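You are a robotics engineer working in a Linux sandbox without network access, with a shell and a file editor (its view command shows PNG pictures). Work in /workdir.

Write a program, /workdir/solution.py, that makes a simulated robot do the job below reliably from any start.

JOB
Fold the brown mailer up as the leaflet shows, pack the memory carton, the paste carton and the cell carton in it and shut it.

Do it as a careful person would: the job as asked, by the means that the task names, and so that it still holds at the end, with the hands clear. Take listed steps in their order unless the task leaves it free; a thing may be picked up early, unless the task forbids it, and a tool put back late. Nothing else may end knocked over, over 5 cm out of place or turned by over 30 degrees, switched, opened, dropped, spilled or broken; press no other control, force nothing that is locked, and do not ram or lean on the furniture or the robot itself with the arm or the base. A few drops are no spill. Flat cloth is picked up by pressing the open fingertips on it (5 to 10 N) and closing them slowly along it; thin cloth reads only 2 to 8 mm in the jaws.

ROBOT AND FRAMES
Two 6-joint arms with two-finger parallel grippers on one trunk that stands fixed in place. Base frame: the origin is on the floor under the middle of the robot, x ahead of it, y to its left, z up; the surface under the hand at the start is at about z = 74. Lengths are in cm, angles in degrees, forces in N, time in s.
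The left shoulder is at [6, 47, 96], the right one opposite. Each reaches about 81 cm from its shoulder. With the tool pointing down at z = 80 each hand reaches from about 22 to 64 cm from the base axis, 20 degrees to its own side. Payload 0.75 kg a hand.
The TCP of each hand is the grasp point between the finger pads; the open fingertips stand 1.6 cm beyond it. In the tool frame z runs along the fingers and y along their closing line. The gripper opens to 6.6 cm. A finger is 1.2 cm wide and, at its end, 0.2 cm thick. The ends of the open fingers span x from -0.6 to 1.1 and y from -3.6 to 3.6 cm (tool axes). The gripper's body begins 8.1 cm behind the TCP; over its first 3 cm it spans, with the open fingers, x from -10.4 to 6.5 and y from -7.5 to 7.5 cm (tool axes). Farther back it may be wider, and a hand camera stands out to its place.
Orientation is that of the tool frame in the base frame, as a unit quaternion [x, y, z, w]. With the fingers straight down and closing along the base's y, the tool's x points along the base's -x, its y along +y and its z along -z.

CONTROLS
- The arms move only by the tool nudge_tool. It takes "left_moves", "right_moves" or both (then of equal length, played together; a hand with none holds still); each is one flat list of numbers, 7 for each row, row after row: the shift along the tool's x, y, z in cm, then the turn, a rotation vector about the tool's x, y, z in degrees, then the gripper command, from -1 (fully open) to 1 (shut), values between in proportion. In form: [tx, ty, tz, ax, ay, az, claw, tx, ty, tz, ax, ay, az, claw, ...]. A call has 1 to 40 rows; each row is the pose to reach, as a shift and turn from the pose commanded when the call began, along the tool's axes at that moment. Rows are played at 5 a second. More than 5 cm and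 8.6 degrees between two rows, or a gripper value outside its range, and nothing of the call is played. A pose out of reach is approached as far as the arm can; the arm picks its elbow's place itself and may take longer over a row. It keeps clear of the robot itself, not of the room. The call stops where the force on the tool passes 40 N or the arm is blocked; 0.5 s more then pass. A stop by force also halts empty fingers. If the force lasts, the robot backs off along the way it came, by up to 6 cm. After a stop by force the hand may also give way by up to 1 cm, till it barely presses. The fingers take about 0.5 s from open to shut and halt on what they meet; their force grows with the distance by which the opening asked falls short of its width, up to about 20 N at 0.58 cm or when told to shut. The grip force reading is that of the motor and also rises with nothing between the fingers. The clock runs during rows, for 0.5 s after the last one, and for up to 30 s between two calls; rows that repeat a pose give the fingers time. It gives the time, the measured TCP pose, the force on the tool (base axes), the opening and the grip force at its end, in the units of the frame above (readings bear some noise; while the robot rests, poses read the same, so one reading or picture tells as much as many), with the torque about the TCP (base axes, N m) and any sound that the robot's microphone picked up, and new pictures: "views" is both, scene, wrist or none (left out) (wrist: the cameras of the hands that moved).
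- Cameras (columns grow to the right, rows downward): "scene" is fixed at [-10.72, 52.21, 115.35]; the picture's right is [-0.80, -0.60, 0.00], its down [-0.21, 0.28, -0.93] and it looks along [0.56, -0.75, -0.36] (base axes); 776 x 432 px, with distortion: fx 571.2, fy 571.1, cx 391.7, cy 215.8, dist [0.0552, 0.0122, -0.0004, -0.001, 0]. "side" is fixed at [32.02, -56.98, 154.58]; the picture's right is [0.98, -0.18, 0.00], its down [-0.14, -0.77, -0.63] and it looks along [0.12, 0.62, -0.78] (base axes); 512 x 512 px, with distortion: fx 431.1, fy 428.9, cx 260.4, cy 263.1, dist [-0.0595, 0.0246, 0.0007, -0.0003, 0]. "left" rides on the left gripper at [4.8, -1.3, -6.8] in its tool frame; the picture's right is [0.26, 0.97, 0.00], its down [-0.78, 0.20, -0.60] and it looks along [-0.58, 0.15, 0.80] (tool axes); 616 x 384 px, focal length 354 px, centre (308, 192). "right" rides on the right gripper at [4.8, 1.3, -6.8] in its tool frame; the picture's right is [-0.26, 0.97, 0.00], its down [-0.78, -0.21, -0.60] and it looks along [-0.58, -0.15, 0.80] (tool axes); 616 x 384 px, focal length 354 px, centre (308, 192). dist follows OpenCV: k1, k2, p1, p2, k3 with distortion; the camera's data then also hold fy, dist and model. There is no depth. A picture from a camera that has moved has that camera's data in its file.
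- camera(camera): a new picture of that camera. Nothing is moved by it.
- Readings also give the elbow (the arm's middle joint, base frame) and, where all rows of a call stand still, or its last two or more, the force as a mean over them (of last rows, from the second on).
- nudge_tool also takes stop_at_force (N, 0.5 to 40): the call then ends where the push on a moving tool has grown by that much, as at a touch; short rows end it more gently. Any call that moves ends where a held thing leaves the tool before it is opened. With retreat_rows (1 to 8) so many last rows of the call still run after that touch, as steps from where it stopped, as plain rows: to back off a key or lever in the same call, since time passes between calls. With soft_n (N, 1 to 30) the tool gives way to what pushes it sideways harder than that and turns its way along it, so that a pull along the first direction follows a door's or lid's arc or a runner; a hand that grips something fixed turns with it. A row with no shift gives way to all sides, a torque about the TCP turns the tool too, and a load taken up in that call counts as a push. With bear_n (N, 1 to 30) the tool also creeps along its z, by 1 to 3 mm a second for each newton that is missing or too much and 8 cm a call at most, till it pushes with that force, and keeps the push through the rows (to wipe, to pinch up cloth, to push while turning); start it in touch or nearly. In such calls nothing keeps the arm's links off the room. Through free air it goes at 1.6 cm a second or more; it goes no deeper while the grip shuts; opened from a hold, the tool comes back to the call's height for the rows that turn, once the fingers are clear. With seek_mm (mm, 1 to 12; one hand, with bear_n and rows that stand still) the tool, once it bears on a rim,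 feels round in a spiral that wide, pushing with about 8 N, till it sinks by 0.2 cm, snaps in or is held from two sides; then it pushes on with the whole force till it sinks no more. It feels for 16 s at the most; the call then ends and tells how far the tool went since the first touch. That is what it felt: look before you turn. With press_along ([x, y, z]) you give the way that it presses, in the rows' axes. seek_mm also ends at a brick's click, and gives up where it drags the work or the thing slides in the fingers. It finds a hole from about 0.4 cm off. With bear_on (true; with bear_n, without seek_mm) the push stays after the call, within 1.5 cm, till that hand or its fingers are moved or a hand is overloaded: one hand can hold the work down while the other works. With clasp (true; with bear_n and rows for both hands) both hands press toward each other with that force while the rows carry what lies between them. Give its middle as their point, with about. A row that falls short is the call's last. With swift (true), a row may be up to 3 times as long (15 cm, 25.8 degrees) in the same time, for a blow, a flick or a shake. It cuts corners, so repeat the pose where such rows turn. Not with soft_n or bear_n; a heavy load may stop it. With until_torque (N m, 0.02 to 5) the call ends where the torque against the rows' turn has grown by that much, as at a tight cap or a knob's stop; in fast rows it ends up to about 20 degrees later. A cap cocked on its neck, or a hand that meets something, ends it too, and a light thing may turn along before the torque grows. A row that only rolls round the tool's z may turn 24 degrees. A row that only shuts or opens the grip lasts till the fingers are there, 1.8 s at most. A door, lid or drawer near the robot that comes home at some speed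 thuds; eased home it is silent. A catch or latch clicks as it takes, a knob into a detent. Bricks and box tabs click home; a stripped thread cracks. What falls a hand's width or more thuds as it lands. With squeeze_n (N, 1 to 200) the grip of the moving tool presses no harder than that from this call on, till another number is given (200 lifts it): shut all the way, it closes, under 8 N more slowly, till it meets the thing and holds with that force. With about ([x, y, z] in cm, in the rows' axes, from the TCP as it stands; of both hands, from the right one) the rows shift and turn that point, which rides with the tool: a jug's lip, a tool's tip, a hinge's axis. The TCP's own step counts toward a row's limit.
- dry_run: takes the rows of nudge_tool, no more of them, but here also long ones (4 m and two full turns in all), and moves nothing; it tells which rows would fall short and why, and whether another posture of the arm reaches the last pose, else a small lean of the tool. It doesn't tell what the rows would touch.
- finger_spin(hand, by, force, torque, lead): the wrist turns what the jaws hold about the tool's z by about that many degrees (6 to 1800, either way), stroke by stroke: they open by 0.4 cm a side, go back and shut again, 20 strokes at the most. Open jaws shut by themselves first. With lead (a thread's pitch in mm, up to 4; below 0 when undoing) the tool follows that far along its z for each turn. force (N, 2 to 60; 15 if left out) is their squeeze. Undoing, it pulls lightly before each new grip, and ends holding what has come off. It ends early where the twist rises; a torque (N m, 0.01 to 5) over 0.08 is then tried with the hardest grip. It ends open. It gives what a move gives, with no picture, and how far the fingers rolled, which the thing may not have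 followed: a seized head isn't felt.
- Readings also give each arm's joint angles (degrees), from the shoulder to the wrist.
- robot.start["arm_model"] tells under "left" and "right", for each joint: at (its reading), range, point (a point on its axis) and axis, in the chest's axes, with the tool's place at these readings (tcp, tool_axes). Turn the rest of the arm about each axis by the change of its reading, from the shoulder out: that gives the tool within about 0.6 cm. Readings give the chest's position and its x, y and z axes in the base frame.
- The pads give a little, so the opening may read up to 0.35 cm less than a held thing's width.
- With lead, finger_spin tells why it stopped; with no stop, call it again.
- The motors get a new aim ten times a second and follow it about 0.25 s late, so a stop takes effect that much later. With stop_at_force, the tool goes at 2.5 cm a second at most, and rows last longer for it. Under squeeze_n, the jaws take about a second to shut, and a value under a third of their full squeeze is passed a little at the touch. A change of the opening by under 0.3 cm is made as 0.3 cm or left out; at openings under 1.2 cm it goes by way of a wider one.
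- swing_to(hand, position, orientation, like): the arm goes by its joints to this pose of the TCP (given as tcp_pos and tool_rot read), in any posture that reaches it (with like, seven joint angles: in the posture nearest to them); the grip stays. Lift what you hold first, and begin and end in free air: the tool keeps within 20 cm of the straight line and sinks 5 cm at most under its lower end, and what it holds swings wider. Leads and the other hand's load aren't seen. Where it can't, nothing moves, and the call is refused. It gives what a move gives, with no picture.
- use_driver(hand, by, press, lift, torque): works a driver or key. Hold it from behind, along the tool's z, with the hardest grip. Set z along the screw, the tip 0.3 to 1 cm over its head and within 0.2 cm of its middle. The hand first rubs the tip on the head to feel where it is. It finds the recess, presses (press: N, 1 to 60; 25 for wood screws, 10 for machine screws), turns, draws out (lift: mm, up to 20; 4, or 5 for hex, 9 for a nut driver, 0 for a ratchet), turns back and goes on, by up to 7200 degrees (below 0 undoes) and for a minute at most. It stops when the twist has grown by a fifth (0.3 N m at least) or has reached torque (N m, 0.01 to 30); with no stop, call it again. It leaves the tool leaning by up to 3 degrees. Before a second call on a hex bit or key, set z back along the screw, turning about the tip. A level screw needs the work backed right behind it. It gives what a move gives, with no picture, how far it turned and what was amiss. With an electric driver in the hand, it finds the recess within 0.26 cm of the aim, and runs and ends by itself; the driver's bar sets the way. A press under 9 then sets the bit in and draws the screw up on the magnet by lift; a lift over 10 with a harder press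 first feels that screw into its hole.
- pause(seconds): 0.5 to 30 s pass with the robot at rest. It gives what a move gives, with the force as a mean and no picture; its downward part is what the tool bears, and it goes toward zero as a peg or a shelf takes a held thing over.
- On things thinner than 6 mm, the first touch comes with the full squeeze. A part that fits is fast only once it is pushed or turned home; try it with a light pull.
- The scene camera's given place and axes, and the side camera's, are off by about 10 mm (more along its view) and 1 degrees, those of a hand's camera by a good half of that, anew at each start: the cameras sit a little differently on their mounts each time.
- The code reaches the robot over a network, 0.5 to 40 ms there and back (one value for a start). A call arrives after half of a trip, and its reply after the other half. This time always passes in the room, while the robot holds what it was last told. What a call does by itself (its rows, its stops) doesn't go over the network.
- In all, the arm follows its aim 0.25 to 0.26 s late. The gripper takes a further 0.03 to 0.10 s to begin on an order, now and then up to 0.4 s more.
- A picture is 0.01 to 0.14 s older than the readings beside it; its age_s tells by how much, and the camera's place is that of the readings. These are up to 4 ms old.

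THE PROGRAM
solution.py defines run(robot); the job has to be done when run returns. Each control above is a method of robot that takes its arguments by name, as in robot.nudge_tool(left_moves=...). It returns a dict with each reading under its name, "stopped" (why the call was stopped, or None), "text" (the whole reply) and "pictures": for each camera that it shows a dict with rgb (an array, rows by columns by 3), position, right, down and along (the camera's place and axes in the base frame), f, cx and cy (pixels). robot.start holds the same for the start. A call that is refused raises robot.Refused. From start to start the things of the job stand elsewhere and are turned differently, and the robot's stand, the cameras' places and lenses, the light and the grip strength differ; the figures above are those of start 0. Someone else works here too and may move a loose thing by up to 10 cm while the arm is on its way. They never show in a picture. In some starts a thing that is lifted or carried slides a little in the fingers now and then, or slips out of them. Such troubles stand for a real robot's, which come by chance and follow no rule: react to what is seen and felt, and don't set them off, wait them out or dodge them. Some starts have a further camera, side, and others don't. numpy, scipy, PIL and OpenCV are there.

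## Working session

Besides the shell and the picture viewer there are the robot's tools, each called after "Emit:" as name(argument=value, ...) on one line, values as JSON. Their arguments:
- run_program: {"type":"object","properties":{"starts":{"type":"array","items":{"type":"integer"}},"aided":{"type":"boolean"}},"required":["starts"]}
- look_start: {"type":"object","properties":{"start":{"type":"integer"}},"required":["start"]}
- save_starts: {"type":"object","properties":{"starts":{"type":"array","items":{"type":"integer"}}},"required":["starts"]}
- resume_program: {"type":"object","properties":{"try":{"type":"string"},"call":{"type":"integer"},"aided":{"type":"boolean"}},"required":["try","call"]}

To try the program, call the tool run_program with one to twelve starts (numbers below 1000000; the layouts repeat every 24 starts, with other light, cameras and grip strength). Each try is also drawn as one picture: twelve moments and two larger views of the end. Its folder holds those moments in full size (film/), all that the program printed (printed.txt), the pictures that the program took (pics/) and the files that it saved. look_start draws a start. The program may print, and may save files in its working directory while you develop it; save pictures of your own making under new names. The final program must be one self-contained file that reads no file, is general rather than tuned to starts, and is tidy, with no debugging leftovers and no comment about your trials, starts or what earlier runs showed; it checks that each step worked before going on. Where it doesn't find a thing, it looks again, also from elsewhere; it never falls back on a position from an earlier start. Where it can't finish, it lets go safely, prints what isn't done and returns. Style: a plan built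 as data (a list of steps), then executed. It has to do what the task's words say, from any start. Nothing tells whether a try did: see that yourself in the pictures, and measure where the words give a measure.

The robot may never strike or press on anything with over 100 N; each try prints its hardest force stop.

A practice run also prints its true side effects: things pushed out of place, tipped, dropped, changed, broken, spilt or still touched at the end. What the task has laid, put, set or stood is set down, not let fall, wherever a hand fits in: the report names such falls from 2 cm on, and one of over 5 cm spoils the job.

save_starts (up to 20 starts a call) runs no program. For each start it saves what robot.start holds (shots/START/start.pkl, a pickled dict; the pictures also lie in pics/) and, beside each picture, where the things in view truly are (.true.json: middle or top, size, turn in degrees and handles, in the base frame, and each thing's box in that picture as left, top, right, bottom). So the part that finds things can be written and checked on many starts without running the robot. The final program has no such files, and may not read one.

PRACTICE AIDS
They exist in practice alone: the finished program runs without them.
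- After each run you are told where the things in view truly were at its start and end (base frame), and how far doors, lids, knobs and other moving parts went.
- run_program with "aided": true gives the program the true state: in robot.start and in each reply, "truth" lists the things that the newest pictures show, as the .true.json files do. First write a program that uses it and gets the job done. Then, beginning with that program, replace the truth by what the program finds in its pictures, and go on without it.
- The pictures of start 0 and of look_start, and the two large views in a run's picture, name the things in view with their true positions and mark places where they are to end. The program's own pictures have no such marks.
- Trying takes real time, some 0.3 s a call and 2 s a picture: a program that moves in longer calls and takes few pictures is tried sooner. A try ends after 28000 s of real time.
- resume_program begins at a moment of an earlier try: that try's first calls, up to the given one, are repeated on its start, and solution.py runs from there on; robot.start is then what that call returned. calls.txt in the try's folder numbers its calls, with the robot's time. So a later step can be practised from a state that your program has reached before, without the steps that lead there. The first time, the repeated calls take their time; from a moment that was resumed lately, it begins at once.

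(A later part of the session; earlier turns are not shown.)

```bash
cd /workdir; ls; wc -l src/*.py
```

```text
dev
pics
runs
shots
solution.py
src
start0
  183 src/bench.py
  435 src/core.py
  404 src/fold.py
  172 src/layout.py
  165 src/model.py
  242 src/pack.py
  177 src/plan.py
  275 src/sight.py
 2053 total
```

```bash
cd /workdir; cat src/core.py
```

```text
"""Folds the brown mailer, packs the three cartons in it and shuts it."""
import re
from contextlib import contextmanager, suppress
from copy import copy
from dataclasses import dataclass, field, replace
from functools import partial
from itertools import product
from typing import Callable

import cv2
import numpy as np
from scipy.ndimage import map_coordinates
from scipy.spatial.distance import cdist
from scipy.spatial.transform import Rotation

# ---------------------------------------------------------------- geometry

TABLE = 74.0
SIDES = {"left": 1, "right": -1}
OTHER = {"left": "right", "right": "left"}


class Failed(Exception):
    """A step did not come out as it should."""


class Unreachable(Failed):
    """No way was found to make a move."""


class Stopped(Failed):
    """The robot ended a move early."""


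def vec(*values):
    return np.array(values, float)


def unit(v):
    return np.asarray(v, float) / np.linalg.norm(v)


def sin(degrees):
    return np.sin(np.radians(degrees))


def cos(degrees):
    return np.cos(np.radians(degrees))


def wrap(degrees):
    return (degrees + 180) % 360 - 180


def rot_x(a):
    c, s = cos(a), sin(a)
    return np.array([[1, 0, 0], [0, c, -s], [0, s, c]])


def rot_y(a):
    c, s = cos(a), sin(a)
    return np.array([[c, 0, s], [0, 1, 0], [-s, 0, c]])


def rot_z(a):
    c, s = cos(a), sin(a)
    return np.array([[c, -s, 0], [s, c, 0], [0, 0, 1]])


def rot(vector):
    return Rotation.from_rotvec(vector, degrees=True).as_matrix()


def turn_between(a, b):
    """Rotation vector in degrees, in the axes of a, that leads from a to b."""
    return Rotation.from_matrix(a.T @ b).as_rotvec(degrees=True)


def heading(azimuth):
    return vec(cos(azimuth), sin(azimuth), 0)


def facing(along, closing):
    """Tool axes with the fingers `along`, closing as nearly along `closing` as may be."""
    y = unit(closing - along * (closing @ along))
    return np.column_stack([np.cross(y, along), y, along])


def aim(azimuth, tilt, camera):
    """Tool axes: down with the hand camera toward the azimuth `camera`, then
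    tilted so that the fingertips lead toward `azimuth`."""
    x = heading(camera)
    down = np.column_stack([x, np.cross([0, 0, -1], x), [0, 0, -1]])
    return rot(heading(azimuth - 90) * tilt) @ down


# ---------------------------------------------------------------- the arms

UPPER_ARM = vec(5.955, 0, 30)
FOREARM = 30.0
WRIST_TO_TCP = 19.97
OPEN = 6.6
JOINT_LOW = vec(-170, -100, 16, -172, 6, -172)
JOINT_HIGH = vec(170, 68, 174, 172, 123, 172)
JOINT_ROOM = vec(20, 6, 14, 50, 14, 25)
JOINT_STIFFNESS = vec(43, 265, 227, 10, 37, 10.4)
LAG_FORWARD = vec(0.12, 0.45, 0.35, 0.0, 0.25, 0.3)
LAG_BACKWARD = vec(0.05, -0.8, -0.5, -0.4, -0.25, -0.2)

# Balls (x, y, z, radius) about the TCP that have to stay off the robot's base,
# the base's front edge (x, z), and the gripper's corners that may meet the table.
HAND_BALLS = np.array([[x, y * s, z, r] for s in (1, -1) for x, y, z, r in (
    (0, 0, 2.2, 2.4), (0, 3.6, -4.6, 3.9), (0, 5.2, -8.6, 3.6), (5.4, 1.4, -8, 1.5),
    (-10, 1, -11.1, 2.3), (-0.6, 0, -18.4, 4.8), (0, 0, -14, 4.2), (0.2, 3.5, -0.2, 2.1))])
BASE_EDGE = vec(16.7, 82.3)
HAND_CORNERS = np.array([[x, y * s, z] for s in (1, -1) for x, y, z in (
    (2, 7.5, -8.1), (-2, 7.5, -8.1), (6.3, 2.5, -7.5), (-11, 3, -11))])


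def shoulder(side):
    return vec(6, 47 * SIDES[side], 96)


def forward(side, q, jacobian=False):
    """TCP position and tool axes for six joint angles."""
    g, root = -SIDES[side], shoulder(side)
    waist = rot_z(g * q[0])
    upper = waist @ rot_y(q[1])
    lower = upper @ rot_y(q[2])
    rolled = lower @ rot_z(g * q[3])
    hand = rolled @ rot_y(q[4])
    elbow = root + upper @ UPPER_ARM
    wrist = elbow + lower[:, 2] * FOREARM
    tcp = wrist + hand[:, 2] * WRIST_TO_TCP
    if not jacobian:
        return tcp, hand @ rot_z(g * q[5])
    axes = np.array([g * waist[:, 2], waist[:, 1], upper[:, 1],
                     g * lower[:, 2], rolled[:, 1], g * hand[:, 2]])
    return axes, np.array([root, root, elbow, wrist, wrist, wrist])


def inverse(side, tcp, axes):
    """Joint angles, elbow up, for a tool pose; None beyond the arm's length."""
    g, length = -SIDES[side], np.linalg.norm(UPPER_ARM)
    wrist = tcp - axes[:, 2] * WRIST_TO_TCP - shoulder(side)
    bend = (wrist @ wrist - length ** 2 - FOREARM ** 2) / (2 * FOREARM * length)
    if abs(bend) > 1:
        return None
    bend = np.degrees(np.arccos(bend))
    crank = np.degrees(np.arctan2(UPPER_ARM[0], UPPER_ARM[2]))
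    waist = np.degrees(np.arctan2(wrist[1], wrist[0]))
    lift = np.degrees(np.arctan2(np.hypot(*wrist[:2]), wrist[2])
                      - np.arctan2(FOREARM * sin(bend), length + FOREARM * cos(bend))) - crank
    w = (rot_z(waist) @ rot_y(lift + bend + crank)).T @ axes
    hand = np.degrees([g * np.arctan2(w[1, 2], w[0, 2]), np.arccos(np.clip(w[2, 2], -1, 1)),
                       g * np.arctan2(w[2, 1], -w[2, 0])])
    return np.r_[g * waist, lift, bend + crank, hand]


@dataclass
class Hand:
    """Where a hand is to be. `tip` is the point between the fingertips, or,
    with `finger` = +-1, the inner edge of the fingertip on that side of the
    tool's y. `push` is the force to put on what the tip touches."""
    tip: np.ndarray
    axes: np.ndarray
    width: float = 0.0
    finger: int = 0
    push: np.ndarray = field(default_factory=lambda: np.zeros(3))
    shut: bool = False

    @property
    def lever(self):
        return self.axes @ vec(0.31, self.finger * self.width / 2, 1.6)

    @property
    def tcp(self):
        return self.tip - self.lever

    @property
    def claw(self):
        return 1.0 if self.shut else float(np.clip(1 - 2 * self.width / OPEN, -1, 1))

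    def by_finger(self, finger):
        other = replace(self, finger=finger)
        return replace(other, tip=self.tcp + other.lever)

    def moved(self, shift, **changes):
        return replace(self, tip=self.tip + shift, **changes)

    def raised(self, height, **changes):
        return self.moved(vec(0, 0, height), push=np.zeros(3), **changes)

    def backed(self, distance, **changes):
        return self.moved(-self.axes[:, 2] * distance, push=np.zeros(3), **changes)

    def pushing(self, force):
        """The same pose, bearing down with this force."""
        return replace(self, push=vec(0, 0, -force))

    def opened(self, width):
        return replace(self.by_finger(0), width=width, shut=False, push=np.zeros(3))

    def toward(self, end, part):
        """The pose that lies this part of the way to `end`."""
        start = self.by_finger(end.finger)
        return replace(end, tip=start.tip + (end.tip - start.tip) * part,
                       axes=start.axes @ rot(turn_between(start.axes, end.axes) * part),
                       width=start.width + (end.width - start.width) * part,
                       push=start.push + (end.push - start.push) * part)


def camera_pose(picture):
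    axes = np.column_stack([picture["right"], picture["down"], picture["along"]])
    return vec(*picture["position"]), Rotation.from_matrix(axes).as_matrix()


class Arm:
    """One arm: how its readings differ from the truth, and what it was last told."""

    def __init__(self, side, reading):
        self.side = side
        self.offset = np.zeros(6)
        self.shift = np.zeros(3)
        self.drift = np.zeros(6)
        self.take(reading)
        self.restart()
        (tcp, tool), (eye, axes) = self.read, camera_pose(reading["pictures"][side])
        self.lens = tool.T @ (eye - tcp), tool.T @ axes

    def take(self, reading):
        self.read = (vec(*reading[self.side + "_tcp_pos"]),
                     Rotation.from_quat(reading[self.side + "_tool_rot"]).as_matrix())
        self.width = reading[self.side + "_grip_width"]
        self.force = vec(*reading[self.side + "_wrist_force"])

    def restart(self, shut=False):
        """After a stop the robot's command is the pose that it measures."""
        self.command = self.read
        self.goal = replace(self.now(), shut=shut)

    def true_pose(self, read):
        tcp, axes = forward(self.side, inverse(self.side, *read) + self.offset)
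        return tcp + self.shift, axes

    def now(self, finger=0):
        tcp, axes = self.true_pose(self.read)
        hand = Hand(tcp, axes, self.width, finger)
        return hand.moved(hand.lever)

    def joints(self, hand):
        """True joint angles for a pose, or None where the arm can't take it."""
        q = inverse(self.side, hand.tcp - self.shift, hand.axes)
        if q is None or (q - self.offset < JOINT_LOW).any() or (q - self.offset > JOINT_HIGH).any():
            return None
        return q

    def ease(self, hands):
        """How well the arm can follow these poses: below 0 not at all, 1 with room to spare."""
        worst, last = 1.0, None
        for hand in hands:
            q = inverse(self.side, hand.tcp - self.shift, hand.axes)
            if q is None:
                return -9.0
            q, tcp = q - self.offset, hand.tcp
            gap = (tcp + HAND_BALLS[:, :3] @ hand.axes.T)[:, ::2] - BASE_EDGE
            base = np.linalg.norm(np.maximum(gap, 0), axis=1) + np.minimum(gap.max(1), 0)
            table = tcp[2] + (HAND_CORNERS @ hand.axes[2]).min() - TABLE
            worst = min(worst, *(np.minimum(q - JOINT_LOW, JOINT_HIGH - q) / JOINT_ROOM),
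                        ((base - HAND_BALLS[:, 3]).min() - 0.5) / 2, (table - 0.5) / 1.5)
            if last is not None and np.abs(q - last).max() > 150:
                return -9.0
            last = q
        return worst

    def flight(self, start, goal, count=None):
        """Poses from start to goal by way of the joints, never below the tip's straight line."""
        start, last = start.by_finger(goal.finger), self.joints(goal)
        first = inverse(self.side, start.tcp - self.shift, start.axes)
        if first is None or last is None:
            raise Failed(f"the {self.side} arm can't reach {goal.tip.round(1)}")
        count = count or 1 + int(max(np.abs(last - first).max() / 7, np.linalg.norm(goal.tip - start.tip) / 4))
        poses = []
        for part in np.arange(1, count + 1) / count:
            tcp, axes = forward(self.side, first + (last - first) * part)
            hand = replace(goal, tip=tcp + self.shift, axes=axes)
            hand = hand.moved(hand.lever)
            poses.append(hand.raised(max(start.toward(goal, part).tip[2] - hand.tip[2], 0)))
        return poses

    def give(self, q, hand):
        """How far the soft joints must be led on to exert the hand's push."""
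        axes, points = forward(self.side, q, jacobian=True)
        torque = (np.cross(hand.tip - points, hand.push) * axes).sum(1) / 100
        return np.degrees(torque / JOINT_STIFFNESS)

    def commands(self, hands):
        """Poses to ask for so that the arm truly passes through these."""
        last = inverse(self.side, self.goal.tcp - self.shift, self.goal.axes)
        last = last + self.give(last, self.goal)
        poses, drift = [], self.drift
        for hand in hands:
            q = self.joints(hand)
            if q is None:
                raise Failed(f"the {self.side} arm can't reach {hand.tip.round(1)}")
            q = q + self.give(q, hand)
            drift = np.clip(drift + wrap(q - last) / 0.1, -1, 1)
            lag = (LAG_FORWARD + LAG_BACKWARD + drift * (LAG_FORWARD - LAG_BACKWARD)) / 2
            poses.append(forward(self.side, q - self.offset + lag))
            last = q
        self.drift = drift
        return poses


class Body:
    """Both arms, moved by true fingertip poses in the base frame."""

    def __init__(self, robot):
        self.robot = robot
        self.reply = robot.start
        self.arms = {side: Arm(side, robot.start) for side in SIDES}
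        self.clicks = 0
        self.carrying = False

    def __getitem__(self, side):
        return self.arms[side]

    def note(self, reply):
        self.reply = reply
        for arm in self.arms.values():
            arm.take(reply)
        self.clicks += "click" in reply["text"]

    def wait(self, seconds):
        self.note(self.robot.pause(seconds=seconds))

    def choose(self, side, poses, *choices, room=lambda hands: 1):
        """The first values among the choices with which `poses` comes easily to the arm.
        `room` rates the poses' distance from other things as Arm.ease does the joints'."""
        best = (-np.inf, None)
        for ranks in product(*(range(len(values)) for values in choices)):
            values, handicap = [options[rank] for options, rank in zip(choices, ranks)], 0.04 * sum(ranks)
            if 1 - handicap > best[0]:
                ease = self[side].ease(hands := poses(*values))
                if ease > 0 and (ease := min(ease, room(hands))) > 0 and ease - handicap > best[0]:
                    best = (ease - handicap, values)
        if best[1] is None:
            raise Unreachable(f"the {side} arm can't reach {hands[-1].tip.round(1)}")
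        return best[1]

    def move(self, step=3.0, turn=7.0, dwell=0, squeeze=None, swift=False, **ways):
        """Leads each hand named through its list of poses, in step with the other."""
        ways = {side: way if isinstance(way, list) else [way] for side, way in ways.items()}
        rows = {side: [self[side].goal] for side in ways}
        for k in range(max(map(len, ways.values()))):
            legs = {side: (rows[side][-1], way[min(k, len(way) - 1)]) for side, way in ways.items()}
            count = max(max(np.linalg.norm(b.tip - a.by_finger(b.finger).tip) / step,
                            np.linalg.norm(turn_between(a.axes, b.axes)) / turn,
                            np.linalg.norm(b.push - a.push) / 5, 1) for a, b in legs.values())
            count = int(np.ceil(count - 1e-6))
            for side, (a, b) in legs.items():
                rows[side] += [a.toward(b, (i + 1) / count) for i in range(count)]
        self.play({side: way[1:] + way[-1:] * dwell for side, way in rows.items()}, squeeze, swift)

    def play(self, rows, squeeze=None, swift=False):
        """Sends rows of hand poses. Where card merely slides in the fingers the
        robot stops and drops both hands' aims; they are then taken up again."""
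        poses = {side: self[side].commands(way) for side, way in rows.items()}
        todo = [{side: (*poses[side][k], way[k]) for side, way in rows.items()}
                for k in range(len(next(iter(rows.values()))))]
        options = {name: value for name, value in (("squeeze_n", squeeze), ("swift", swift)) if value}
        slides = 0
        while todo:
            todo = self.split(todo, 3 if swift else 1)
            aims = {side: (*arm.command, arm.goal) for side, arm in self.arms.items()}
            try:
                self.send(todo[:40], options)
                todo = todo[40:]
            except Stopped as stop:
                row, slides = re.search(r"row (\d+).*left the tool", str(stop)), slides + 1
                if row is None or slides > 3 or self.carrying:
                    raise
                todo = [{**aims, **step} for step in todo[max(int(row[1]) - 1, 0):]]

    def split(self, todo, stride):
        """The same way in rows that are short enough for the robot."""
        last, plan = {side: arm.command for side, arm in self.arms.items()}, []
        for step in todo:
            legs = {side: (tcp - last[side][0], turn_between(last[side][1], axes))
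                    for side, (tcp, axes, _) in step.items()}
            count = 1 + int(max(max(np.linalg.norm(shift) / 4.9, np.linalg.norm(turn) / 8.5)
                                for shift, turn in legs.values()) / stride)
            plan += [{side: (last[side][0] + shift * part, last[side][1] @ rot(turn * part), step[side][2])
                      for side, (shift, turn) in legs.items()} for part in np.arange(1, count + 1) / count]
            last = step
        return plan

    def send(self, plan, options):
        call = dict(options)
        for side in plan[0]:
            origin, frame = self[side].command
            call[side + "_moves"] = [
                float(value) for tcp, axes, hand in (row[side] for row in plan)
                for value in (*frame.T @ (tcp - origin), *turn_between(frame, axes), hand.claw)]
        try:
            self.note(self.robot.nudge_tool(**call))
        except self.robot.Refused as refusal:
            raise Failed(str(refusal)) from refusal
        text = self.reply["text"]
        why = self.reply["stopped"] or next(
            (words for words in ("out of reach", "meet the robot") if words in text), None)
        if why:
            for side, arm in self.arms.items():
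                arm.restart(arm.goal.shut or any(row[side][2].shut for row in plan if side in row))
            raise Stopped(str(why))
        for side, (tcp, axes, hand) in plan[-1].items():
            self[side].command, self[side].goal = (tcp, axes), hand

    def swing(self, dwell=0, **goals):
        """Takes each hand named through free air to its goal."""
        count = max(len(self[side].flight(self[side].goal, goal)) for side, goal in goals.items())
        rows = {side: self[side].flight(self[side].goal, goal, count) for side, goal in goals.items()}
        self.play({side: way + way[-1:] * dwell for side, way in rows.items()})


class Frame:
    """Axes in which poses are written. Mirrored axes turn the left hand's poses into the right hand's."""

    def __init__(self, origin, axes):
        self.origin, self.axes = origin, axes
        self.sign = int(np.sign(np.linalg.det(axes)))

    def __call__(self, tip, axes, width=0.0, finger=0, push=(0, 0, 0), shut=False):
        return Hand(self.origin + self.axes @ tip, self.axes @ axes * (1, self.sign, 1),
                    width, finger * self.sign, self.axes @ push, shut)
```

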